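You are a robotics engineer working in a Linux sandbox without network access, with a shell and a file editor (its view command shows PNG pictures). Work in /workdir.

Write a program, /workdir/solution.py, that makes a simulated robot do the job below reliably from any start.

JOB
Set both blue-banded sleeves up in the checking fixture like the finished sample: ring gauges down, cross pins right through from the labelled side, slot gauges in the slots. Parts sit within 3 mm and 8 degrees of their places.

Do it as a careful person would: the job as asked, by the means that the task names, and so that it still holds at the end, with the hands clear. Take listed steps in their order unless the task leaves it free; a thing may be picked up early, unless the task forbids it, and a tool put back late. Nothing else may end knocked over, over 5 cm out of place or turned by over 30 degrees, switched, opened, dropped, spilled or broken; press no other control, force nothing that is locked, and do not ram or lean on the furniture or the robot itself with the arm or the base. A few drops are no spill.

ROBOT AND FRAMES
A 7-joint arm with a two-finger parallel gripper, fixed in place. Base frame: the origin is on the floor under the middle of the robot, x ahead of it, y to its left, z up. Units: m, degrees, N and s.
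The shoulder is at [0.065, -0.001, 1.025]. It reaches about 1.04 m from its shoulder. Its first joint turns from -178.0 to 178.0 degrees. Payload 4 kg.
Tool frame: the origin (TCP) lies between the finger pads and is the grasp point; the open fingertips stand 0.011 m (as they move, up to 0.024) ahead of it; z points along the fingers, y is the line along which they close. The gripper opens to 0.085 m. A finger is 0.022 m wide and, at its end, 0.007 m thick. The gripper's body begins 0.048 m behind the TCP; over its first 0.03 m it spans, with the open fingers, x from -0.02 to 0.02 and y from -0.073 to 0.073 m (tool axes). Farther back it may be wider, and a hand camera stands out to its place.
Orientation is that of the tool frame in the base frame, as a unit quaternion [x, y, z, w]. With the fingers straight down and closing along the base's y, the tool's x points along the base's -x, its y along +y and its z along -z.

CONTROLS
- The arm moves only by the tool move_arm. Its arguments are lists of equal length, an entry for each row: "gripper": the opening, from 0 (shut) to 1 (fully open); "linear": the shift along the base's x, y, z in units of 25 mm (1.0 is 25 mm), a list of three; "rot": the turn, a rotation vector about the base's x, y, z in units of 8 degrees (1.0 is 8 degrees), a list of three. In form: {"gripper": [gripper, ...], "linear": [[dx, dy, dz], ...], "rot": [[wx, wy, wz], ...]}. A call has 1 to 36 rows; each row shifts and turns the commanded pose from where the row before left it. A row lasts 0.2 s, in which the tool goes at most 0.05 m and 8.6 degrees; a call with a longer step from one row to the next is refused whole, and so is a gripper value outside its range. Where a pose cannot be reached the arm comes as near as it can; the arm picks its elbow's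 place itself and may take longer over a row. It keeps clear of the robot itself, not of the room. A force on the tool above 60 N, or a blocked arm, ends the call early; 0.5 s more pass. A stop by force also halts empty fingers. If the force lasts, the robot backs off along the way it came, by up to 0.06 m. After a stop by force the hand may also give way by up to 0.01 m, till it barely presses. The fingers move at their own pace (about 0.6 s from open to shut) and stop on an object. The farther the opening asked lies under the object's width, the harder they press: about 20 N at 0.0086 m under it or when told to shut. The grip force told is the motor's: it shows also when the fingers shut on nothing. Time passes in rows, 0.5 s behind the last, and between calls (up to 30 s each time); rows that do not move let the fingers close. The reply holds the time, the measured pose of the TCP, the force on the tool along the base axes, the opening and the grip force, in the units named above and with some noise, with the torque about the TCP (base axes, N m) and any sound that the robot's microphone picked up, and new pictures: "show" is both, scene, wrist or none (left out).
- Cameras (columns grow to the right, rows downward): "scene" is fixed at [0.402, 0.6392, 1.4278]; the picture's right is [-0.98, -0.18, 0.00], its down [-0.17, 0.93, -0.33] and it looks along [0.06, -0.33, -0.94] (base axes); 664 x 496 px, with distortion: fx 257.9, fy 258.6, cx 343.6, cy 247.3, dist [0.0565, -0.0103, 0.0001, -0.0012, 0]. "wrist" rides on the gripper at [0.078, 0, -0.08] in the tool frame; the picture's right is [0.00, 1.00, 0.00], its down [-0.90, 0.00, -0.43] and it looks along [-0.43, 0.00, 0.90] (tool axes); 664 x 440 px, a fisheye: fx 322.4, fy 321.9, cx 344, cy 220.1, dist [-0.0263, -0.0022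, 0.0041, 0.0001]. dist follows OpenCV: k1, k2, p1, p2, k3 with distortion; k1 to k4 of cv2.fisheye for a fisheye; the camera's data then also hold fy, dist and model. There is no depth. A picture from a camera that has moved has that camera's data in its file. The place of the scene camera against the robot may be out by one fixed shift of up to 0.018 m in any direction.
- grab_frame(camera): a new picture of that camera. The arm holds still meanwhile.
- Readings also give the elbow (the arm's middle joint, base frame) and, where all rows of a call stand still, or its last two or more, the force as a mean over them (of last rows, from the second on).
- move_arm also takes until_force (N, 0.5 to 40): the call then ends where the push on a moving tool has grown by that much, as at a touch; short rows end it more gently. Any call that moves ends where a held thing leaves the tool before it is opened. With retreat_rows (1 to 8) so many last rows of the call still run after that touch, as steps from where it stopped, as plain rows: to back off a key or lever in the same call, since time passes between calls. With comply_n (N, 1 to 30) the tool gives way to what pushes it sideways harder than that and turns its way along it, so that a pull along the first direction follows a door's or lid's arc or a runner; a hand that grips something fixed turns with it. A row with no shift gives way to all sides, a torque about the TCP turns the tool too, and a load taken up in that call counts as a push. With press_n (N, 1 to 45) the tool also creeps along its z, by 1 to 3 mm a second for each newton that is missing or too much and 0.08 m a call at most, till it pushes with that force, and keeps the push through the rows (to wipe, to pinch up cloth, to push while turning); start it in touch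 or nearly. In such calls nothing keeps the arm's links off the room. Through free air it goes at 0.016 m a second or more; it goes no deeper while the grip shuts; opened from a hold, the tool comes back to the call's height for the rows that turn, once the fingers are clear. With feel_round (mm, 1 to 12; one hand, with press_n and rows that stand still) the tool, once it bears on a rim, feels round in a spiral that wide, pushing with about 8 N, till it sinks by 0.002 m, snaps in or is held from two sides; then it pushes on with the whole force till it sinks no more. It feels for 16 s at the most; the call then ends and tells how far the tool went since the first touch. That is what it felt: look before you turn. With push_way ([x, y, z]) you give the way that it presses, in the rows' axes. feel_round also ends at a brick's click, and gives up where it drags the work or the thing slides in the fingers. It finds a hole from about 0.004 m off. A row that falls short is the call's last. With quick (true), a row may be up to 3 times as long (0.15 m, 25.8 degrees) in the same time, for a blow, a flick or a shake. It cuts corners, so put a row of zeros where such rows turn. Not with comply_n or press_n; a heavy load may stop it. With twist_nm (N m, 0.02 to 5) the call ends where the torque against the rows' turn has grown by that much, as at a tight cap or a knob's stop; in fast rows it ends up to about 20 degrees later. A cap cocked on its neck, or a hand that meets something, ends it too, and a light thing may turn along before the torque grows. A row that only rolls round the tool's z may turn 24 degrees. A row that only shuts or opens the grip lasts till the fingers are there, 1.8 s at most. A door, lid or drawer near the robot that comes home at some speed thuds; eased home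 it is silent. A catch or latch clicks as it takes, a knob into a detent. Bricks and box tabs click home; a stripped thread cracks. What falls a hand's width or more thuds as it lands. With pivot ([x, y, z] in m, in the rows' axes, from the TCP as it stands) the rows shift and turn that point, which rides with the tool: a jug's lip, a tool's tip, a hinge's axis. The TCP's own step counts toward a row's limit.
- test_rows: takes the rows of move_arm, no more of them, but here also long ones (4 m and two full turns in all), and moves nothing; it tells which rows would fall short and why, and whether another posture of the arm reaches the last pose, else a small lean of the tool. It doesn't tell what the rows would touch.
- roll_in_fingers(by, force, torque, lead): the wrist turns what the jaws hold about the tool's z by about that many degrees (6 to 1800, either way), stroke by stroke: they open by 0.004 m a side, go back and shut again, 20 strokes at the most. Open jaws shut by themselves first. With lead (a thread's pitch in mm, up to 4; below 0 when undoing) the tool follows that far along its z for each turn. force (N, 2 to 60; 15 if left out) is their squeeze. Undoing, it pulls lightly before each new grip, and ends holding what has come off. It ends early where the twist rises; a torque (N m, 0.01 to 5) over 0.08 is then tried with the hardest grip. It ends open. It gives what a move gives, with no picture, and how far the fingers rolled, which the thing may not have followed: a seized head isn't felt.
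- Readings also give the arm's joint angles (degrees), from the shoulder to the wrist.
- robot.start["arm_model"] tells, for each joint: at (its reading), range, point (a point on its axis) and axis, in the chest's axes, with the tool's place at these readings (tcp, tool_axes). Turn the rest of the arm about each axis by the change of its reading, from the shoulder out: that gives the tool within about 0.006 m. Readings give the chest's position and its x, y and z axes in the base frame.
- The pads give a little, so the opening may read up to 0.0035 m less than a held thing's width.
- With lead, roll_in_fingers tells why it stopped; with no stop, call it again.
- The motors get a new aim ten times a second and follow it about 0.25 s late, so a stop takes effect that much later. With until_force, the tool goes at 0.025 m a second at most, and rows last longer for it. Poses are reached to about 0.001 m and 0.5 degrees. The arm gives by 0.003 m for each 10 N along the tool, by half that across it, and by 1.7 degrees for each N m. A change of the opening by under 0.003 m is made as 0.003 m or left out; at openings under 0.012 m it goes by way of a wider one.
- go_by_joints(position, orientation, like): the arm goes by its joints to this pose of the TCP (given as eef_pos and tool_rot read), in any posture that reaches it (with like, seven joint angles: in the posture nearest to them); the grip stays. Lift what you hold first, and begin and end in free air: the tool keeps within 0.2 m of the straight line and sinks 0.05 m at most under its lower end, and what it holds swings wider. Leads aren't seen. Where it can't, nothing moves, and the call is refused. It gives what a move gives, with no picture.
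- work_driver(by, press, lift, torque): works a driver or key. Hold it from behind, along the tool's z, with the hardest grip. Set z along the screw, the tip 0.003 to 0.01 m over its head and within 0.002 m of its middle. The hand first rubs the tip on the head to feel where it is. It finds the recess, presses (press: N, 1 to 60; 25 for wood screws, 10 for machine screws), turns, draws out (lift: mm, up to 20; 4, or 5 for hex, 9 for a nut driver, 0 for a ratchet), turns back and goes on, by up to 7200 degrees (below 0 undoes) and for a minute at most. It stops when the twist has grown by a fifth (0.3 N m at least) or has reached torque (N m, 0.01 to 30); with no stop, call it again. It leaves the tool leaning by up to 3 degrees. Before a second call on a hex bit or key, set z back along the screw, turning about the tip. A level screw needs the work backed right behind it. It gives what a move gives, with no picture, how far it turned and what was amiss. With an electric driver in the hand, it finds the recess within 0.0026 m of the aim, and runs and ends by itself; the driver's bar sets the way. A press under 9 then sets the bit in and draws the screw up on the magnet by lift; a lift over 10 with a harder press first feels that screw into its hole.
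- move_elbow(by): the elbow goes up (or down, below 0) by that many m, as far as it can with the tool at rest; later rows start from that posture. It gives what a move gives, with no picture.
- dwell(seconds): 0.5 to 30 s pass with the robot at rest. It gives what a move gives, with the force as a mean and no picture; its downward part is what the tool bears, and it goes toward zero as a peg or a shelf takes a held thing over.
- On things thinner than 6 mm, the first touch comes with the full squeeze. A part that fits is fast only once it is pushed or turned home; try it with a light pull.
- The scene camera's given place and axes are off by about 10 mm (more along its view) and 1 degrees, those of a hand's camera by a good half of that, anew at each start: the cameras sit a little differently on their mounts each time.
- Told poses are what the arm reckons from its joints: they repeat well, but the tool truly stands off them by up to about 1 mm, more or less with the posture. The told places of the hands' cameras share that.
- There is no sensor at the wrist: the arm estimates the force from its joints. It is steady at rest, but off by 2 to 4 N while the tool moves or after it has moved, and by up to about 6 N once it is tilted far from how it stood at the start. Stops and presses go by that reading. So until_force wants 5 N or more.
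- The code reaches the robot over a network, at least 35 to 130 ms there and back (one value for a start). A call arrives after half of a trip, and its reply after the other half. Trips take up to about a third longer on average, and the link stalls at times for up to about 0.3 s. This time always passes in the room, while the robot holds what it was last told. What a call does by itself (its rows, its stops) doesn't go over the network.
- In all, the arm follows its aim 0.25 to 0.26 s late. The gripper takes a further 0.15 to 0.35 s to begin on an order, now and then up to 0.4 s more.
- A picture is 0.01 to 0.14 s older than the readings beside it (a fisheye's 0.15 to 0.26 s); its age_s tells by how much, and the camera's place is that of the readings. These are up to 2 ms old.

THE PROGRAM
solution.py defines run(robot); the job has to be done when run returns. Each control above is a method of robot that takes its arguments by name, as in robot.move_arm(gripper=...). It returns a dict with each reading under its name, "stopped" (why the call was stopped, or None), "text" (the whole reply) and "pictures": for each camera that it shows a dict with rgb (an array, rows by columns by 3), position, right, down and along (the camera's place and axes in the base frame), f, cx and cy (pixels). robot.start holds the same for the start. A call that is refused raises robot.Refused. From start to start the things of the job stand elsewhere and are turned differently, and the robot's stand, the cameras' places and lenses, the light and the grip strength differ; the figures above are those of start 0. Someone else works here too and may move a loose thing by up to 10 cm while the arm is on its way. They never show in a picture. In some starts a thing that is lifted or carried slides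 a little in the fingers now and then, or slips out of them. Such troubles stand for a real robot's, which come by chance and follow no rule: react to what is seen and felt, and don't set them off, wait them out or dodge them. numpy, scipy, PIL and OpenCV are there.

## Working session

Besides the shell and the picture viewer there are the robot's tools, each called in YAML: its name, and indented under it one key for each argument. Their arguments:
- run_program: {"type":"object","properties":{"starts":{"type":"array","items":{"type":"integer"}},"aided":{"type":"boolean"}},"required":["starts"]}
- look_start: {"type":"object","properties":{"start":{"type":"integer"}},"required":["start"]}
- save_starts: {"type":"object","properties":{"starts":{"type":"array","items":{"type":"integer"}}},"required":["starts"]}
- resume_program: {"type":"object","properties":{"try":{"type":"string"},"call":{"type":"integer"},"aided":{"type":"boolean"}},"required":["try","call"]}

Start 0 reads:
time_s: 0.0
eef_pos: [0.1746, 0.4255, 1.0404]
tool_rot: [0.0, 1.0, 0.0, 0.0]
force: [0.0, 0.0, 0.0]
ft_torque: [0.0, 0.0, 0.0]
gripper_width: 0.0851
grip_force: 0.1
joint angles: [74.7, 18.7, -0.1, 84.8, 0.0, 76.5, 105.3]
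elbow: [0.101, 0.1288, 1.4231]
chest position: [0.0, 0.0001, 1.025]
chest axes: [[1.0, 0.0, 0.0], [0.0, 1.0, 0.0], [0.0, 0.0, 1.0]]
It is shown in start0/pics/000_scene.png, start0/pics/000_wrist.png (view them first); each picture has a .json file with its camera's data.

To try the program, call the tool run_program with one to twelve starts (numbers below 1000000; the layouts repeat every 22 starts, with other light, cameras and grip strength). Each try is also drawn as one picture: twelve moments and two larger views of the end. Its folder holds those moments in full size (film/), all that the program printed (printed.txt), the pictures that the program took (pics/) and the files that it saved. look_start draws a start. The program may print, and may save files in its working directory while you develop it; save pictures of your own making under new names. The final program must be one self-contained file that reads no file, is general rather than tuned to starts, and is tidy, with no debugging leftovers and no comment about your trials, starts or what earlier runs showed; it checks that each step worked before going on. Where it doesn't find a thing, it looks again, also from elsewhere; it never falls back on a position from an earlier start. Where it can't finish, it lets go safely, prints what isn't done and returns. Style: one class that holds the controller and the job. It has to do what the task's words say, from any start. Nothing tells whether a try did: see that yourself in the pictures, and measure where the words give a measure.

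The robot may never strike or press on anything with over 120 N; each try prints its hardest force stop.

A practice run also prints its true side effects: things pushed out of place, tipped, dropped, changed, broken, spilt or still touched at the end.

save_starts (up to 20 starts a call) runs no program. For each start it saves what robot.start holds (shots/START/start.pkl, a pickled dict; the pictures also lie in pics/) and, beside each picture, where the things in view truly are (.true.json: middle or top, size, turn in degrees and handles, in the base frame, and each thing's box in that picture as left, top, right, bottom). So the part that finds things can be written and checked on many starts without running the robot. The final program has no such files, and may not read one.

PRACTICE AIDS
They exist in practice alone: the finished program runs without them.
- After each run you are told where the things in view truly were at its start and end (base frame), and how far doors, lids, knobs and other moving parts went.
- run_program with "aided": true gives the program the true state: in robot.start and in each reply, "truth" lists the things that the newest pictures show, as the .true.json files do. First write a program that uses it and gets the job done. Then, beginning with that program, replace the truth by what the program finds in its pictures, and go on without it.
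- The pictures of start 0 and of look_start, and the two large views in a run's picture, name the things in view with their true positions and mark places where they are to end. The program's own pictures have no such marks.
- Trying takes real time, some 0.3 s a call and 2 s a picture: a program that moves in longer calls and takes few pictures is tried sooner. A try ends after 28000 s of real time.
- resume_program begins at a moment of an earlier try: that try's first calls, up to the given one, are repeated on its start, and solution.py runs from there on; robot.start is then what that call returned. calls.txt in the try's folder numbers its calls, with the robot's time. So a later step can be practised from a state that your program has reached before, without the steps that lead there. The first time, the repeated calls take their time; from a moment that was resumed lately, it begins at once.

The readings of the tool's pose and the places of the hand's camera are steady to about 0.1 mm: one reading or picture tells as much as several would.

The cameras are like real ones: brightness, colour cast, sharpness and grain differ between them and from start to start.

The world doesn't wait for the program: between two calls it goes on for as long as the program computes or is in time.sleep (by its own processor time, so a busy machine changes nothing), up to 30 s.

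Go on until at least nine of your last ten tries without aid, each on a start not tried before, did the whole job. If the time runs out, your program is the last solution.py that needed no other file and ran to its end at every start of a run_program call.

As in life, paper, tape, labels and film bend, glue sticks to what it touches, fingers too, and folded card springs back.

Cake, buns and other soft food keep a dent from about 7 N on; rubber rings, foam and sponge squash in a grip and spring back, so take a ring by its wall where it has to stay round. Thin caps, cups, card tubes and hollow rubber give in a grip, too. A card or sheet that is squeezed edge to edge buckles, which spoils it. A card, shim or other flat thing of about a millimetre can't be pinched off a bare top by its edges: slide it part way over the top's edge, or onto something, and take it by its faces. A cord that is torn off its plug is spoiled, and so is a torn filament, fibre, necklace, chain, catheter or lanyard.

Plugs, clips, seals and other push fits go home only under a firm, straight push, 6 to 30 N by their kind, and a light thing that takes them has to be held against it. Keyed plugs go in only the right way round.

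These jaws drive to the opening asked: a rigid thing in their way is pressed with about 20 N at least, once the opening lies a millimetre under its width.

```bash
cd /workdir; ls -laR . | head -50; cat start0/pics/*.json; nproc; free -g; python3 -c "import cv2, numpy, scipy; print(cv2.__version__, numpy.__version__, scipy.__version__)"; pip list 2>/dev/null
```

```text
.:
total 16
drwxr-xr-x  4 agent agent 4096 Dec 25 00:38 .
drwxr-xr-x 22 root  root  4096 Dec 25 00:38 ..
drwxr-xr-x  2 agent agent 4096 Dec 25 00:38 pics
drwxr-xr-x  3 agent agent 4096 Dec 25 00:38 start0

./pics:
total 8
drwxr-xr-x 2 agent agent 4096 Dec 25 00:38 .
drwxr-xr-x 4 agent agent 4096 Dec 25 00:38 ..

./start0:
total 12
drwxr-xr-x 3 agent agent 4096 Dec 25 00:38 .
drwxr-xr-x 4 agent agent 4096 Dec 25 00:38 ..
drwxr-xr-x 2 agent agent 4096 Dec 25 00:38 pics

./start0/pics:
total 812
drwxr-xr-x 2 agent agent   4096 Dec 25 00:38 .
drwxr-xr-x 3 agent agent   4096 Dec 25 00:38 ..
-rw-r--r-- 1 agent agent    276 Jan  1  1970 000_scene.json
-rw-r--r-- 1 agent agent 473851 Jan  1  1970 000_scene.png
-rw-r--r-- 1 agent agent    272 Jan  1  1970 000_wrist.json
-rw-r--r-- 1 agent agent 337760 Jan  1  1970 000_wrist.png
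{"position": [0.402, 0.6392, 1.4278], "right": [-0.9843, -0.1763, 0.0], "down": [-0.1662, 0.928, -0.3335], "along": [0.0588, -0.3283, -0.9427], "f": 257.9, "cx": 343.6, "cy": 247.3, "fy": 258.6, "dist": [0.0565, -0.0103, 0.0001, -0.0012, 0], "model": "radial", "age_s": 0.058}{"position": [0.0958, 0.4252, 1.1195], "right": [-0.0011, 1.0, 0.0009], "down": [0.9027, 0.0006, 0.4304], "along": [0.4304, 0.0013, -0.9027], "f": 322.4, "cx": 344.0, "cy": 220.1, "fy": 321.9, "dist": [-0.0263, -0.0022, 0.0041, 0.0001], "model": "fisheye", "age_s": 0.186}2
               total        used        free      shared  buff/cache   available
Mem:               3           0           3           0           0           3
Swap:              0           0           0
4.12.0 2.3.5 1.16.1
```

View /workdir/start0/pics/000_scene.png

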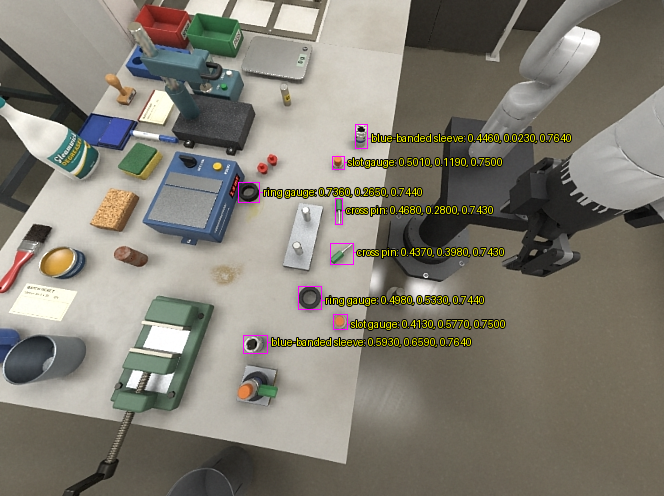

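View /workdir/start0/pics/000_wrist.png

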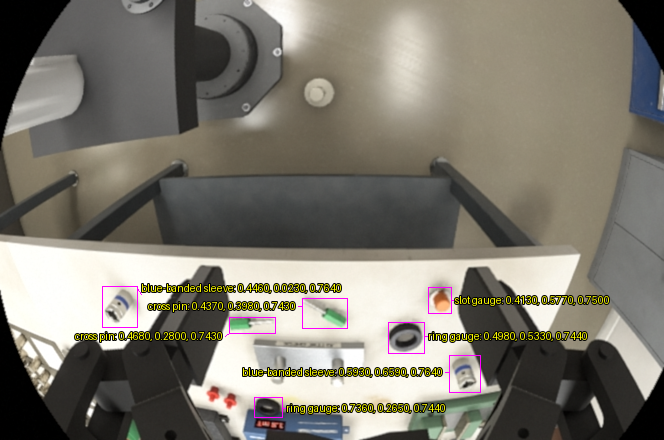

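save_starts:
  starts: [0,1,2,3,4,5,6,7,8,9,10,11,12,13,14,15,16,17,18,19]

```text
shots/0: start.pkl, pics/000_scene.true.json, pics/000_wrist.true.json
shots/1: start.pkl, pics/000_scene.true.json, pics/000_wrist.true.json
shots/2: start.pkl, pics/000_scene.true.json, pics/000_wrist.true.json
shots/3: start.pkl, pics/000_scene.true.json, pics/000_wrist.true.json
shots/4: start.pkl, pics/000_scene.true.json, pics/000_wrist.true.json
shots/5: start.pkl, pics/000_scene.true.json, pics/000_wrist.true.json
shots/6: start.pkl, pics/000_scene.true.json, pics/000_wrist.true.json
shots/7: start.pkl, pics/000_scene.true.json, pics/000_wrist.true.json
shots/8: start.pkl, pics/000_scene.true.json, pics/000_wrist.true.json
shots/9: start.pkl, pics/000_scene.true.json, pics/000_wrist.true.json
shots/10: start.pkl, pics/000_scene.true.json, pics/000_wrist.true.json
shots/11: start.pkl, pics/000_scene.true.json, pics/000_wrist.true.json
shots/12: start.pkl, pics/000_scene.true.json, pics/000_wrist.true.json
shots/13: start.pkl, pics/000_scene.true.json, pics/000_wrist.true.json
shots/14: start.pkl, pics/000_scene.true.json, pics/000_wrist.true.json
shots/15: start.pkl, pics/000_scene.true.json, pics/000_wrist.true.json
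shots/16: start.pkl, pics/000_scene.true.json, pics/000_wrist.true.json
shots/17: start.pkl, pics/000_scene.true.json, pics/000_wrist.true.json
shots/18: start.pkl, pics/000_scene.true.json, pics/000_wrist.true.json
shots/19: start.pkl, pics/000_scene.true.json, pics/000_wrist.true.json
```

look_start:
  start: 1

```text
time_s: 0.0
eef_pos: [0.4674, 0.224, 1.0386]
tool_rot: [0.0, 1.0, 0.0, 0.0]
force: [0.0, 0.0, 0.0]
ft_torque: [0.0, 0.0, 0.0]
gripper_width: 0.0853
grip_force: 0.0
joint angles: [10.3, 24.7, -28.4, 79.5, 11.7, 78.8, 141.2]
elbow: [0.2309, 0.025, 1.4079]
chest position: [0.0, 0.0, 1.025]
chest axes: [[1.0, 0.0002, 0.0], [-0.0002, 1.0, 0.0], [0.0, 0.0, 1.0]]
pictures: runs/002_start1/pics/000_scene.png, runs/002_start1/pics/000_wrist.png
```

```bash
cd /workdir; ls -R shots/0 runs; cat shots/0/pics/000_scene.true.json; echo; cat shots/0/pics/000_wrist.true.json; python3 -c "
import pickle
s=pickle.load(open('shots/0/start.pkl','rb'))
for k,v in s.items():
    if k=='pictures':
        for c,p in v.items(): print(c,{a:(b.shape if a=='rgb' else b) for a,b in p.items()})
    else: print(k,v)
"
```

```text
runs:
002_start1

runs/002_start1:
pics

runs/002_start1/pics:
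000_scene.json
000_scene.png
000_wrist.json
000_wrist.png

shots/0:
pics
start.pkl

shots/0/pics:
000_scene.json
000_scene.png
000_scene.true.json
000_wrist.json
000_wrist.png
000_wrist.true.json
{"time_s": 0.0, "things": [{"name": "ring gauge", "centre": [0.498, 0.533, 0.744], "size": [0.056, 0.056, 0.018], "yaw": -131.0, "tilt": 0, "foot_top_z": [0.735, 0.753], "box": [298, 286, 321, 309]}, {"name": "blue-banded sleeve", "centre": [0.593, 0.659, 0.764], "size": [0.034, 0.034, 0.058], "yaw": 119.0, "tilt": 0, "foot_top_z": [0.735, 0.793], "box": [243, 335, 267, 353]}, {"name": "cross pin", "centre": [0.437, 0.398, 0.743], "size": [0.02, 0.078, 0.017], "yaw": 143.0, "tilt": 0, "foot_top_z": [0.735, 0.752], "box": [330, 243, 353, 264]}, {"name": "slot gauge", "centre": [0.413, 0.577, 0.75], "size": [0.034, 0.034, 0.031], "yaw": 73.0, "tilt": 0, "foot_top_z": [0.735, 0.766], "box": [333, 314, 347, 329]}, {"name": "ring gauge", "centre": [0.736, 0.265, 0.744], "size": [0.056, 0.056, 0.018], "yaw": -157.0, "tilt": 0, "foot_top_z": [0.735, 0.753], "box": [238, 182, 259, 202]}, {"name": "blue-banded sleeve", "centre": [0.446, 0.023, 0.764], "size": [0.034, 0.034, 0.058], "yaw": 140.0, "tilt": 0, "foot_top_z": [0.735, 0.793], "box": [355, 124, 367, 148]}, {"name": "cross pin", "centre": [0.468, 0.28, 0.743], "size": [0.02, 0.078, 0.017], "yaw": 12.0, "tilt": 0, "foot_top_z": [0.735, 0.752], "box": [335, 198, 342, 224]}, {"name": "slot gauge", "centre": [0.501, 0.119, 0.75], "size": [0.034, 0.034, 0.031], "yaw": -57.0, "tilt": 0, "foot_top_z": [0.735, 0.766], "box": [332, 156, 344, 169]}]}
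{"time_s": 0.0, "things": [{"name": "ring gauge", "centre": [0.498, 0.533, 0.744], "size": [0.056, 0.056, 0.018], "yaw": -131.0, "tilt": 0, "foot_top_z": [0.735, 0.753], "box": [388, 322, 424, 353]}, {"name": "blue-banded sleeve", "centre": [0.593, 0.659, 0.764], "size": [0.034, 0.034, 0.058], "yaw": 119.0, "tilt": 0, "foot_top_z": [0.735, 0.793], "box": [449, 355, 480, 392]}, {"name": "cross pin", "centre": [0.437, 0.398, 0.743], "size": [0.02, 0.078, 0.017], "yaw": 143.0, "tilt": 0, "foot_top_z": [0.735, 0.752], "box": [302, 298, 347, 328]}, {"name": "slot gauge", "centre": [0.413, 0.577, 0.75], "size": [0.034, 0.034, 0.031], "yaw": 73.0, "tilt": 0, "foot_top_z": [0.735, 0.766], "box": [428, 287, 451, 313]}, {"name": "ring gauge", "centre": [0.736, 0.265, 0.744], "size": [0.056, 0.056, 0.018], "yaw": -157.0, "tilt": 0, "foot_top_z": [0.735, 0.753], "box": [254, 397, 282, 417]}, {"name": "blue-banded sleeve", "centre": [0.446, 0.023, 0.764], "size": [0.034, 0.034, 0.058], "yaw": 140.0, "tilt": 0, "foot_top_z": [0.735, 0.793], "box": [102, 286, 137, 327]}, {"name": "cross pin", "centre": [0.468, 0.28, 0.743], "size": [0.02, 0.078, 0.017], "yaw": 12.0, "tilt": 0, "foot_top_z": [0.735, 0.752], "box": [229, 317, 275, 333]}, {"name": "slot gauge", "centre": [0.501, 0.119, 0.75], "size": [0.034, 0.034, 0.031], "yaw": -57.0, "tilt": 0, "foot_top_z": [0.735, 0.766]}]}stopped None
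text time_s: 0.0
eef_pos: [0.1746, 0.4255, 1.0404]
tool_rot: [0.0, 1.0, 0.0, 0.0]
force: [0.0, 0.0, 0.0]
ft_torque: [0.0, 0.0, 0.0]
gripper_width: 0.0851
grip_force: 0.1
joint angles: [74.7, 18.7, -0.1, 84.8, 0.0, 76.5, 105.3]
elbow: [0.101, 0.1288, 1.4231]
chest position: [0.0, 0.0001, 1.025]
chest axes: [[1.0, 0.0, 0.0], [0.0, 1.0, 0.0], [0.0, 0.0, 1.0]]
time_s 0.0
eef_pos [0.1746, 0.4255, 1.0404]
tool_rot [0.0, 1.0, 0.0, 0.0]
force [0.0, 0.0, 0.0]
ft_torque [0.0, 0.0, 0.0]
gripper_width 0.0851
grip_force 0.1
joint angles [74.7, 18.7, -0.1, 84.8, 0.0, 76.5, 105.3]
elbow [0.101, 0.1288, 1.4231]
chest position [0.0, 0.0001, 1.025]
chest axes [[1.0, 0.0, 0.0], [0.0, 1.0, 0.0], [0.0, 0.0, 1.0]]
scene {'position': array([0.402 , 0.6392, 1.4278]), 'right': array([-0.9843, -0.1763,  0.    ]), 'down': array([-0.1662,  0.928 , -0.3335]), 'along': array([ 0.0588, -0.3283, -0.9427]), 'f': 257.9, 'cx': 343.6, 'cy': 247.3, 'fy': 258.6, 'dist': array([ 0.0565, -0.0103,  0.0001, -0.0012,  0.    ]), 'model': 'radial', 'age_s': 0.058, 'rgb': (496, 664, 3)}
wrist {'position': array([0.0958, 0.4252, 1.1195]), 'right': array([-1.1e-03,  1.0e+00,  9.0e-04]), 'down': array([9.027e-01, 6.000e-04, 4.304e-01]), 'along': array([ 0.4304,  0.0013, -0.9027]), 'f': 322.4, 'cx': 344.0, 'cy': 220.1, 'fy': 321.9, 'dist': array([-0.0263, -0.0022,  0.0041,  0.0001]), 'model': 'fisheye', 'age_s': 0.186, 'rgb': (440, 664, 3)}
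arm_model {'at': [74.66, 18.69, -0.11, 84.84, 0.01, 76.48, 105.27], 'range': [[-175.0, 175.0], [-126.0, 126.0], [-175.0, 175.0], [2.0, 145.0], [-175.0, 175.0], [-117.0, 117.0], [-175.0, 175.0]], 'point': [[0.06, 0.0, -0.1284], [0.0652, -0.0014, 0.0], [0.0892, 0.0619, 0.1993], [0.1008, 0.1286, 0.3986], [0.1479, 0.3258, 0.3498], [0.1748, 0.4252, 0.3251], [0.1745, 0.4253, 0.1576]], 'axis': [[0.0, 0.0, 1.0], [-0.9644, 0.2645, 0.0], [-0.0847, -0.309, -0.9473], [-0.9649, 0.2627, 0.0006], [-0.2553, -0.9382, 0.2339], [-0.9649, 0.2626, 0.0004], [0.0005, 0.0, 1.0]], 'slides': [False, False, False, False, False, False, False], 'tcp': [0.1744, 0.4253, 0.0156], 'tool_axes': [[-1.0, -0.0007, 0.0005], [-0.0007, 1.0, 0.0], [-0.0005, 0.0, -1.0]]}
```

View /workdir/runs/002_start1/pics/000_scene.png

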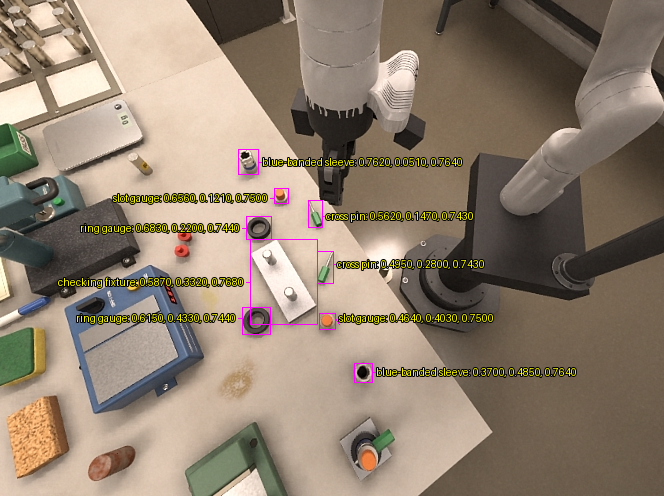

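View /workdir/runs/002_start1/pics/000_wrist.png

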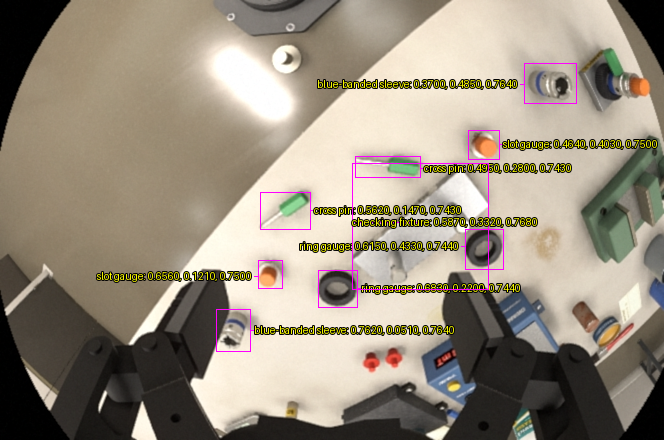

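```bash
cd /workdir; python3 -c "
import pickle,json
for i in range(20):
    s=pickle.load(open(f'shots/{i}/start.pkl','rb'))
    print('==',i,s['eef_pos'],s['tool_rot'],s['chest position'],s['pictures']['scene']['position'],s['pictures']['scene']['f'],s['pictures']['scene']['rgb'].shape,s['pictures']['wrist']['f'],s['pictures']['wrist']['rgb'].shape,s['pictures']['wrist']['model'])
    seen={}
    for c in ['scene','wrist']:
        for t in json.load(open(f'shots/{i}/pics/000_{c}.true.json'))['things']:
            seen[(t['name'],tuple(t['centre']))]=t
    for k in sorted(seen):
        t=seen[k]; print('   ',t['name'],t['centre'],t['size'],t['yaw'],t['tilt'],t['foot_top_z'],{a:b for a,b in t.items() if a not in ('name','centre','size','yaw','tilt','foot_top_z','box')})
"
```

```text
== 0 [0.1746, 0.4255, 1.0404] [0.0, 1.0, 0.0, 0.0] [0.0, 0.0001, 1.025] [0.402  0.6392 1.4278] 257.9 (496, 664, 3) 322.4 (440, 664, 3) fisheye
    blue-banded sleeve [0.446, 0.023, 0.764] [0.034, 0.034, 0.058] 140.0 0 [0.735, 0.793] {}
    blue-banded sleeve [0.593, 0.659, 0.764] [0.034, 0.034, 0.058] 119.0 0 [0.735, 0.793] {}
    cross pin [0.437, 0.398, 0.743] [0.02, 0.078, 0.017] 143.0 0 [0.735, 0.752] {}
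    cross pin [0.468, 0.28, 0.743] [0.02, 0.078, 0.017] 12.0 0 [0.735, 0.752] {}
    ring gauge [0.498, 0.533, 0.744] [0.056, 0.056, 0.018] -131.0 0 [0.735, 0.753] {}
    ring gauge [0.736, 0.265, 0.744] [0.056, 0.056, 0.018] -157.0 0 [0.735, 0.753] {}
    slot gauge [0.413, 0.577, 0.75] [0.034, 0.034, 0.031] 73.0 0 [0.735, 0.766] {}
    slot gauge [0.501, 0.119, 0.75] [0.034, 0.034, 0.031] -57.0 0 [0.735, 0.766] {}
== 1 [0.4674, 0.224, 1.0386] [0.0, 1.0, 0.0, 0.0] [0.0, 0.0, 1.025] [0.4029 0.4876 1.4284] 293.8 (496, 664, 3) 322.4 (440, 664, 3) fisheye
    blue-banded sleeve [0.37, 0.485, 0.764] [0.034, 0.034, 0.058] 156.0 0 [0.735, 0.793] {}
    blue-banded sleeve [0.762, 0.051, 0.764] [0.034, 0.034, 0.058] 88.0 0 [0.735, 0.793] {}
    checking fixture [0.587, 0.332, 0.768] [0.19, 0.07, 0.066] -45.0 0 [0.735, 0.801] {}
    cross pin [0.495, 0.28, 0.743] [0.02, 0.078, 0.017] 173.0 0 [0.735, 0.752] {}
    cross pin [0.562, 0.147, 0.743] [0.02, 0.078, 0.017] -145.0 0 [0.735, 0.752] {}
    ring gauge [0.615, 0.433, 0.744] [0.056, 0.056, 0.018] 42.0 0 [0.735, 0.753] {}
    ring gauge [0.683, 0.22, 0.744] [0.056, 0.056, 0.018] 120.0 0 [0.735, 0.753] {}
    slot gauge [0.464, 0.403, 0.75] [0.034, 0.034, 0.031] -146.0 0 [0.735, 0.766] {}
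    slot gauge [0.656, 0.121, 0.75] [0.034, 0.034, 0.031] -101.0 0 [0.735, 0.766] {}
== 2 [0.2752, 0.3682, 1.0617] [0.0, 1.0, 0.0, 0.0] [0.0002, 0.0, 1.0249] [ 0.0711 -0.6252  1.4534] 242.2 (496, 664, 3) 322.4 (440, 664, 3) fisheye
    blue-banded sleeve [0.515, 0.639, 0.764] [0.034, 0.034, 0.058] 15.0 0 [0.735, 0.793] {}
    blue-banded sleeve [0.529, 0.053, 0.764] [0.034, 0.034, 0.058] 64.0 0 [0.735, 0.793] {}
    checking fixture [0.45, 0.37, 0.768] [0.19, 0.07, 0.066] -90.0 0 [0.735, 0.801] {}
    cross pin [0.326, 0.369, 0.743] [0.02, 0.078, 0.017] 161.0 0 [0.735, 0.752] {}
    cross pin [0.379, 0.543, 0.743] [0.02, 0.078, 0.017] 113.0 0 [0.735, 0.752] {}
    ring gauge [0.569, 0.263, 0.744] [0.056, 0.056, 0.018] -50.0 0 [0.735, 0.753] {}
    ring gauge [0.616, 0.464, 0.744] [0.056, 0.056, 0.018] -17.0 0 [0.735, 0.753] {}
    slot gauge [0.367, 0.662, 0.75] [0.034, 0.034, 0.031] -50.0 0 [0.735, 0.766] {}
    slot gauge [0.427, 0.093, 0.75] [0.034, 0.034, 0.031] -45.0 0 [0.735, 0.766] {}
== 3 [0.5111, 0.1856, 0.9958] [-0.001, 1.0, 0.0, 0.0] [0.0, -0.0, 1.0249] [0.2335 0.488  1.2713] 267.3 (496, 664, 3) 322.4 (440, 664, 3) fisheye
    blue-banded sleeve [0.318, 0.611, 0.764] [0.034, 0.034, 0.058] 38.0 0 [0.735, 0.793] {}
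    blue-banded sleeve [0.77, 0.229, 0.764] [0.034, 0.034, 0.058] 64.0 0 [0.735, 0.793] {}
    bore plug [0.799, 0.424, 0.753] [0.03, 0.03, 0.036] -135.0 0 [0.735, 0.771] {}
    bore plug [0.81, 0.386, 0.753] [0.03, 0.03, 0.036] -135.0 0 [0.735, 0.771] {}
    checking fixture [0.551, 0.439, 0.768] [0.19, 0.07, 0.066] -45.0 0 [0.735, 0.801] {}
    cross pin [0.475, 0.325, 0.743] [0.02, 0.078, 0.017] 162.0 0 [0.735, 0.752] {}
    cross pin [0.596, 0.255, 0.743] [0.02, 0.078, 0.017] -19.0 0 [0.735, 0.752] {}
    ring gauge [0.466, 0.553, 0.744] [0.056, 0.056, 0.018] 39.0 0 [0.735, 0.753] {}
    ring gauge [0.663, 0.324, 0.744] [0.056, 0.056, 0.018] -51.0 0 [0.735, 0.753] {}
    slot gauge [0.315, 0.474, 0.75] [0.034, 0.034, 0.031] -78.0 0 [0.735, 0.766] {}
    slot gauge [0.676, 0.239, 0.75] [0.034, 0.034, 0.031] -46.0 0 [0.735, 0.766] {}
== 4 [0.5357, -0.0901, 1.0318] [0.0, 1.0, -0.001, 0.0] [-0.0001, -0.0001, 1.0247] [ 0.239  -0.6281  1.4419] 293.6 (496, 664, 3) 322.4 (440, 664, 3) fisheye
    blue-banded sleeve [0.488, 0.483, 0.764] [0.034, 0.034, 0.058] -82.0 0 [0.735, 0.793] {}
    blue-banded sleeve [0.867, -0.028, 0.764] [0.034, 0.034, 0.058] -107.0 0 [0.735, 0.793] {}
    checking fixture [0.622, 0.226, 0.768] [0.19, 0.07, 0.066] -45.0 0 [0.735, 0.801] {}
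    cross pin [0.507, 0.197, 0.743] [0.02, 0.078, 0.017] -27.0 0 [0.735, 0.752] {}
    cross pin [0.617, 0.054, 0.743] [0.02, 0.078, 0.017] -145.0 0 [0.735, 0.752] {}
    ring gauge [0.435, 0.306, 0.744] [0.056, 0.056, 0.018] -41.0 0 [0.735, 0.753] {}
    ring gauge [0.774, 0.134, 0.744] [0.056, 0.056, 0.018] -21.0 0 [0.735, 0.753] {}
    slot gauge [0.343, 0.36, 0.75] [0.034, 0.034, 0.031] -86.0 0 [0.735, 0.766] {}
    slot gauge [0.768, -0.088, 0.75] [0.034, 0.034, 0.031] 133.0 0 [0.735, 0.766] {}
== 5 [0.4372, 0.143, 1.0107] [0.0, 1.0, 0.0, 0.0] [-0.0, 0.0001, 1.0248] [0.0735 0.644  1.2764] 291.6 (496, 664, 3) 322.4 (440, 664, 3) fisheye
    blue-banded sleeve [0.353, 0.635, 0.764] [0.034, 0.034, 0.058] -126.0 0 [0.735, 0.793] {}
    blue-banded sleeve [0.633, 0.273, 0.764] [0.034, 0.034, 0.058] -127.0 0 [0.735, 0.793] {}
    checking fixture [0.551, 0.439, 0.768] [0.19, 0.07, 0.066] -45.0 0 [0.735, 0.801] {}
    cross pin [0.411, 0.481, 0.743] [0.02, 0.078, 0.017] 46.0 0 [0.735, 0.752] {}
    cross pin [0.513, 0.328, 0.743] [0.02, 0.078, 0.017] -42.0 0 [0.735, 0.752] {}
    ring gauge [0.426, 0.585, 0.744] [0.056, 0.056, 0.018] -158.0 0 [0.735, 0.753] {}
    ring gauge [0.758, 0.325, 0.744] [0.056, 0.056, 0.018] 55.0 0 [0.735, 0.753] {}
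    slot gauge [0.383, 0.427, 0.75] [0.034, 0.034, 0.031] 67.0 0 [0.735, 0.766] {}
    slot gauge [0.578, 0.245, 0.75] [0.034, 0.034, 0.031] 47.0 0 [0.735, 0.766] {}
== 6 [0.5096, -0.005, 0.9938] [0.0, 1.0, 0.0, 0.001] [-0.0001, 0.0001, 1.0247] [ 0.0592 -0.6268  1.2762] 286.3 (496, 664, 3) 322.4 (440, 664, 3) fisheye
    blue-banded sleeve [0.422, 0.492, 0.764] [0.034, 0.034, 0.058] -32.0 0 [0.735, 0.793] {}
    blue-banded sleeve [0.876, 0.033, 0.764] [0.034, 0.034, 0.058] 0.0 0 [0.735, 0.793] {}
    checking fixture [0.587, 0.262, 0.768] [0.19, 0.07, 0.066] -45.0 0 [0.735, 0.801] {}
    cross pin [0.461, 0.218, 0.743] [0.02, 0.078, 0.017] -87.0 0 [0.735, 0.752] {}
    cross pin [0.596, 0.113, 0.743] [0.02, 0.078, 0.017] 87.0 0 [0.735, 0.752] {}
    ring gauge [0.489, 0.372, 0.744] [0.056, 0.056, 0.018] -65.0 0 [0.735, 0.753] {}
    ring gauge [0.727, 0.262, 0.744] [0.056, 0.056, 0.018] 87.0 0 [0.735, 0.753] {}
    slot gauge [0.368, 0.348, 0.75] [0.034, 0.034, 0.031] 167.0 0 [0.735, 0.766] {}
    slot gauge [0.702, 0.07, 0.75] [0.034, 0.034, 0.031] -9.0 0 [0.735, 0.766] {}
== 7 [0.2152, 0.4062, 1.0042] [0.0, 1.0, 0.0, 0.0] [-0.0001, -0.0001, 1.0249] [0.3957 0.6291 1.2737] 290.0 (496, 664, 3) 322.4 (440, 664, 3) fisheye
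    blue-banded sleeve [0.338, 0.418, 0.764] [0.034, 0.034, 0.058] -153.0 0 [0.735, 0.793] {}
    blue-banded sleeve [0.819, 0.047, 0.764] [0.034, 0.034, 0.058] -107.0 0 [0.735, 0.793] {}
    cross pin [0.407, 0.271, 0.743] [0.02, 0.078, 0.017] -32.0 0 [0.735, 0.752] {}
    cross pin [0.577, 0.108, 0.743] [0.02, 0.078, 0.017] 147.0 0 [0.735, 0.752] {}
    glued sample [0.333, 0.531, 0.784] [0.07, 0.088, 0.098] -45.0 0 [0.735, 0.833] {}
    ring gauge [0.643, 0.441, 0.744] [0.056, 0.056, 0.018] -12.0 0 [0.735, 0.753] {}
    ring gauge [0.715, 0.257, 0.744] [0.056, 0.056, 0.018] 133.0 0 [0.735, 0.753] {}
    slot gauge [0.429, 0.384, 0.75] [0.034, 0.034, 0.031] -178.0 0 [0.735, 0.766] {}
    slot gauge [0.711, 0.145, 0.75] [0.034, 0.034, 0.031] -167.0 0 [0.735, 0.766] {}
== 8 [0.1001, 0.448, 1.0058] [0.0, 1.0, 0.0, 0.0] [0.0002, 0.0001, 1.0249] [0.3948 0.4887 1.4274] 292.3 (496, 664, 3) 322.4 (440, 664, 3) fisheye
    blue-banded sleeve [0.352, 0.512, 0.764] [0.034, 0.034, 0.058] 44.0 0 [0.735, 0.793] {}
    blue-banded sleeve [0.859, 0.193, 0.764] [0.034, 0.034, 0.058] -122.0 0 [0.735, 0.793] {}
    cross pin [0.505, 0.342, 0.743] [0.02, 0.078, 0.017] 72.0 0 [0.735, 0.752] {}
    cross pin [0.586, 0.252, 0.743] [0.02, 0.078, 0.017] 168.0 0 [0.735, 0.752] {}
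    glued sample [0.333, 0.672, 0.784] [0.07, 0.088, 0.098] -45.0 0 [0.735, 0.833] {}
    ring gauge [0.484, 0.543, 0.744] [0.056, 0.056, 0.018] -9.0 0 [0.735, 0.753] {}
    ring gauge [0.695, 0.29, 0.744] [0.056, 0.056, 0.018] -35.0 0 [0.735, 0.753] {}
    slot gauge [0.392, 0.394, 0.75] [0.034, 0.034, 0.031] 108.0 0 [0.735, 0.766] {}
    slot gauge [0.801, 0.153, 0.75] [0.034, 0.034, 0.031] -14.0 0 [0.735, 0.766] {}
== 9 [0.4471, 0.1061, 1.0865] [0.001, 1.0, 0.001, -0.001] [0.0001, 0.0001, 1.0247] [ 0.2376 -0.476   1.4446] 326.3 (496, 664, 3) 322.4 (440, 664, 3) fisheye
    blue-banded sleeve [0.344, 0.326, 0.764] [0.034, 0.034, 0.058] 73.0 0 [0.735, 0.793] {}
    blue-banded sleeve [0.777, 0.036, 0.764] [0.034, 0.034, 0.058] 141.0 0 [0.735, 0.793] {}
    checking fixture [0.622, 0.226, 0.768] [0.19, 0.07, 0.066] -45.0 0 [0.735, 0.801] {}
    cross pin [0.406, 0.273, 0.743] [0.02, 0.078, 0.017] 115.0 0 [0.735, 0.752] {}
    cross pin [0.673, 0.066, 0.743] [0.02, 0.078, 0.017] -95.0 0 [0.735, 0.752] {}
    ring gauge [0.529, 0.421, 0.744] [0.056, 0.056, 0.018] 166.0 0 [0.735, 0.753] {}
    ring gauge [0.763, 0.266, 0.744] [0.056, 0.056, 0.018] -130.0 0 [0.735, 0.753] {}
    slot gauge [0.442, 0.386, 0.75] [0.034, 0.034, 0.031] -170.0 0 [0.735, 0.766] {}
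    slot gauge [0.726, 0.0, 0.75] [0.034, 0.034, 0.031] -127.0 0 [0.735, 0.766] {}
== 10 [0.5078, 0.0504, 0.9857] [0.0, 1.0, -0.001, 0.0] [-0.0, -0.0001, 1.0249] [0.2368 0.6374 1.2734] 292.3 (496, 664, 3) 322.4 (440, 664, 3) fisheye
    blue-banded sleeve [0.312, 0.237, 0.764] [0.034, 0.034, 0.058] -138.0 0 [0.735, 0.793] {}
    blue-banded sleeve [0.398, 0.688, 0.764] [0.034, 0.034, 0.058] 134.0 0 [0.735, 0.793] {}
    bore plug [0.545, 0.2, 0.753] [0.03, 0.03, 0.036] 180.0 0 [0.735, 0.771] {}
    bore plug [0.565, 0.235, 0.753] [0.03, 0.03, 0.036] 180.0 0 [0.735, 0.771] {}Traceback (most recent call last):
  File "<string>", line 11, in <module>
    t=seen[k]; print('   ',t['name'],t['centre'],t['size'],t['yaw'],t['tilt'],t['foot_top_z'],{a:b for a,b in t.items() if a not in ('name','centre','size','yaw','tilt','foot_top_z','box')})
                                                 ~^^^^^^^^
KeyError: 'size'
```

```bash
cd /workdir; mkdir -p v; python3 -c "
import pickle,cv2,numpy as np
for k in range(0,20,6):
    ims=[]
    for i in range(k,min(k+6,20)):
        s=pickle.load(open(f'shots/{i}/start.pkl','rb'))
        im=cv2.resize(s['pictures']['scene']['rgb'][:,:,::-1],(664,496))
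        cv2.putText(im,str(i),(10,30),0,1,(0,255,255),2)
        ims.append(im)
    while len(ims)<6: ims.append(np.zeros_like(ims[0]))
    cv2.imwrite(f'v/m{k}.png',np.vstack([np.hstack(ims[:3]),np.hstack(ims[3:])]))
"
```

```text
(no output)
```

```bash
cd /workdir; python3 -c "
import pickle,json
for i in range(10,20):
    s=pickle.load(open(f'shots/{i}/start.pkl','rb'))
    print('==',i,s['eef_pos'],s['pictures']['scene']['position'],s['pictures']['scene']['f'],s['pictures']['wrist']['f'])
    seen={}
    for c in ['scene','wrist']:
        for t in json.load(open(f'shots/{i}/pics/000_{c}.true.json'))['things']:
            seen[(t['name'],tuple(t.get('centre',[0])))]=t
    for k in sorted(seen):
        t=seen[k]; print('   ',t['name'],t.get('centre'),t.get('yaw'),{a:b for a,b in t.items() if a not in ('name','centre','size','yaw','tilt','foot_top_z','box')})
"
```

```text
== 10 [0.5078, 0.0504, 0.9857] [0.2368 0.6374 1.2734] 292.3 322.4
    blue-banded sleeve [0.312, 0.237, 0.764] -138.0 {}
    blue-banded sleeve [0.398, 0.688, 0.764] 134.0 {}
    bore plug [0.545, 0.2, 0.753] 180.0 {}
    bore plug [0.565, 0.235, 0.753] 180.0 {}
    comparator head [0.763, 0.1, 0.922] None {'handles': [[0.662, 0.1, 0.925]], 'moves': 'slides', 'axis': [0.0, 0.0, -1.0], 'now': 0.0003, 'shut_open': [0.0, 0.042]}
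    comparator power button [0.742, -0.006, 0.79] None {'handles': [[0.742, -0.006, 0.796]], 'moves': 'slides', 'axis': [0.0, 0.0, -1.0], 'now': -0.0, 'shut_open': [0.0, 0.004]}
    comparator zero button [0.742, -0.062, 0.79] None {'handles': [[0.742, -0.062, 0.796]], 'moves': 'slides', 'axis': [0.0, 0.0, -1.0], 'now': -0.0, 'shut_open': [0.0, 0.004]}
    cross pin [0.264, 0.356, 0.743] 106.0 {}
    cross pin [0.305, 0.524, 0.743] 130.0 {}
    demagnetiser power switch [0.73, 0.292, 0.816] None {'handles': [[0.73, 0.292, 0.823]], 'moves': 'turns', 'axis': [0.0, 0.0, -1.0], 'pivot': [0.73, 0.292, 0.805], 'now': 0.0, 'shut_open': [0.0, 60.0]}
    pulse button [0.655, 0.292, 0.81] None {'handles': [[0.655, 0.292, 0.816]], 'moves': 'slides', 'axis': [0.0, 0.0, -1.0], 'now': -0.0, 'shut_open': [0.0, 0.004]}
    ring gauge [0.49, 0.338, 0.744] -133.0 {}
    ring gauge [0.556, 0.447, 0.744] 0.0 {}
    setting master [0.56, -0.04, 0.765] 180.0 {}
    slot gauge [0.402, 0.133, 0.75] 178.0 {}
    slot gauge [0.436, 0.612, 0.75] 125.0 {}
== 11 [0.4809, 0.1591, 0.9958] [0.3995 0.6263 1.4359] 319.9 322.4
    blue-banded sleeve [0.431, 0.35, 0.764] 0.0 {}
    blue-banded sleeve [0.84, 0.05, 0.764] 37.0 {}
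    checking fixture [0.622, 0.156, 0.768] -45.0 {}
    cross pin [0.409, 0.165, 0.743] 52.0 {}
    cross pin [0.639, 0.013, 0.743] 135.0 {}
    glued sample [0.368, 0.425, 0.784] -45.0 {}
    ring gauge [0.695, 0.373, 0.744] -147.0 {}
    ring gauge [0.748, 0.06, 0.744] -134.0 {}
    slot gauge [0.34, 0.271, 0.75] -118.0 {}
    slot gauge [0.725, -0.045, 0.75] 131.0 {}
== 12 [0.482, 0.2506, 0.9985] [0.3954 0.634  1.4304] 339.0 322.4
    blue-banded sleeve [0.344, 0.389, 0.764] 24.0 {}
    blue-banded sleeve [0.75, 0.057, 0.764] -107.0 {}
    bore plug [0.834, 0.318, 0.753] -135.0 {}
    bore plug [0.845, 0.279, 0.753] -135.0 {}
    checking fixture [0.587, 0.332, 0.768] -45.0 {}
    cross pin [0.465, 0.318, 0.743] -22.0 {}
    cross pin [0.619, 0.088, 0.743] 17.0 {}
    ring gauge [0.517, 0.49, 0.744] 85.0 {}
    ring gauge [0.69, 0.417, 0.744] 86.0 {}
    slot gauge [0.398, 0.485, 0.75] 46.0 {}
    slot gauge [0.622, 0.183, 0.75] 73.0 {}
== 13 [0.4329, -0.1544, 1.0753] [0.2252 0.6236 1.2797] 284.4 322.4
    blue-banded sleeve [0.477, 0.449, 0.764] -49.0 {}
    blue-banded sleeve [0.905, 0.057, 0.764] -117.0 {}
    cross pin [0.459, 0.236, 0.743] -28.0 {}
    cross pin [0.615, 0.028, 0.743] -169.0 {}
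    ring gauge [0.681, 0.37, 0.744] 65.0 {}
    ring gauge [0.739, 0.099, 0.744] 31.0 {}
    slot gauge [0.418, 0.349, 0.75] 127.0 {}
    slot gauge [0.807, -0.008, 0.75] -146.0 {}
== 14 [0.4783, 0.1802, 0.9938] [ 0.0754 -0.6314  1.2886] 271.3 322.4
    blue-banded sleeve [0.295, 0.322, 0.764] -45.0 {}
    blue-banded sleeve [0.633, 0.021, 0.764] 51.0 {}
    bore plug [0.799, 0.142, 0.753] -135.0 {}
    bore plug [0.81, 0.103, 0.753] -135.0 {}
    checking fixture [0.552, 0.156, 0.768] -45.0 {}
    cross pin [0.44, 0.124, 0.743] -24.0 {}
    cross pin [0.681, -0.036, 0.743] -44.0 {}
    glued sample [0.297, 0.425, 0.784] -45.0 {}
    pulse button [0.822, 0.246, 0.81] None {'handles': [[0.822, 0.246, 0.816]], 'moves': 'slides', 'axis': [0.0, 0.0, -1.0], 'now': -0.0, 'shut_open': [0.0, 0.004]}
    ring gauge [0.695, 0.273, 0.744] -165.0 {}
    ring gauge [0.711, 0.091, 0.744] -76.0 {}
    slot gauge [0.288, 0.221, 0.75] 40.0 {}
    slot gauge [0.741, -0.062, 0.75] 93.0 {}
    vice jaw [0.472, 0.574, 0.784] None {'moves': 'slides', 'axis': [0.71, -0.71, 0.0], 'now': 0.0, 'shut_open': [0.0, 0.036]}
== 15 [-0.084, 0.367, 1.059] [0.215  0.6401 1.4268] 259.7 322.4
    blue-banded sleeve [-0.006, 0.427, 0.764] -18.0 {}
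    blue-banded sleeve [0.497, 0.413, 0.764] -99.0 {}
    cross pin [0.118, 0.517, 0.743] 79.0 {}
    cross pin [0.439, 0.401, 0.743] 166.0 {}
    glued sample [-0.09, 0.511, 0.784] 0.0 {}
    ring gauge [0.127, 0.689, 0.744] -176.0 {}
    ring gauge [0.47, 0.497, 0.744] -29.0 {}
    slot gauge [0.015, 0.357, 0.75] 36.0 {}
    slot gauge [0.561, 0.398, 0.75] 117.0 {}
== 16 [0.4723, -0.1622, 1.0837] [ 0.0704 -0.4922  1.4342] 291.7 322.4
    blue-banded sleeve [0.483, 0.566, 0.764] -102.0 {}
    blue-banded sleeve [0.743, 0.091, 0.764] 81.0 {}
    cross pin [0.489, 0.283, 0.743] 89.0 {}
    cross pin [0.652, 0.133, 0.743] -42.0 {}
    ring gauge [0.531, 0.429, 0.744] 41.0 {}
    ring gauge [0.603, 0.188, 0.744] -177.0 {}
    slot gauge [0.42, 0.452, 0.75] 95.0 {}
    slot gauge [0.761, 0.013, 0.75] -7.0 {}
== 17 [0.4758, -0.0869, 1.0443] [0.2321 0.6268 1.2788] 265.2 322.4
    blue-banded sleeve [0.563, 0.502, 0.764] -111.0 {}
    blue-banded sleeve [0.805, 0.173, 0.764] 141.0 {}
    cross pin [0.522, 0.18, 0.743] -64.0 {}
    cross pin [0.563, 0.089, 0.743] 39.0 {}
    ring gauge [0.583, 0.397, 0.744] -83.0 {}
    ring gauge [0.723, 0.144, 0.744] 28.0 {}
    slot gauge [0.501, 0.367, 0.75] 148.0 {}
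    slot gauge [0.696, 0.039, 0.75] -123.0 {}
== 18 [0.1571, 0.4324, 0.9925] [ 0.4027 -0.4774  1.435 ] 250.1 322.4
    blue-banded sleeve [0.375, 0.453, 0.764] 96.0 {}
    blue-banded sleeve [0.774, 0.082, 0.764] 170.0 {}
    cross pin [0.445, 0.288, 0.743] 16.0 {}
    cross pin [0.5, 0.146, 0.743] 1.0 {}
    glued sample [0.333, 0.531, 0.784] -45.0 {}
    ring gauge [0.459, 0.387, 0.744] 125.0 {}
    ring gauge [0.779, 0.324, 0.744] -34.0 {}
    slot gauge [0.36, 0.331, 0.75] -31.0 {}
    slot gauge [0.688, 0.011, 0.75] 162.0 {}
== 19 [0.4824, 0.1418, 1.0077] [0.3934 0.4859 1.4288] 264.6 322.4
    blue-banded sleeve [0.476, 0.423, 0.764] 67.0 {}
    blue-banded sleeve [0.907, 0.02, 0.764] -162.0 {}
    checking fixture [0.622, 0.226, 0.768] -45.0 {}
    cross pin [0.479, 0.229, 0.743] -180.0 {}
    cross pin [0.674, -0.017, 0.743] 121.0 {}
    glued sample [0.368, 0.496, 0.784] -45.0 {}
    ring gauge [0.63, 0.374, 0.744] -27.0 {}
    ring gauge [0.745, 0.063, 0.744] -102.0 {}
    slot gauge [0.42, 0.354, 0.75] -8.0 {}
    slot gauge [0.856, -0.072, 0.75] 84.0 {}
```

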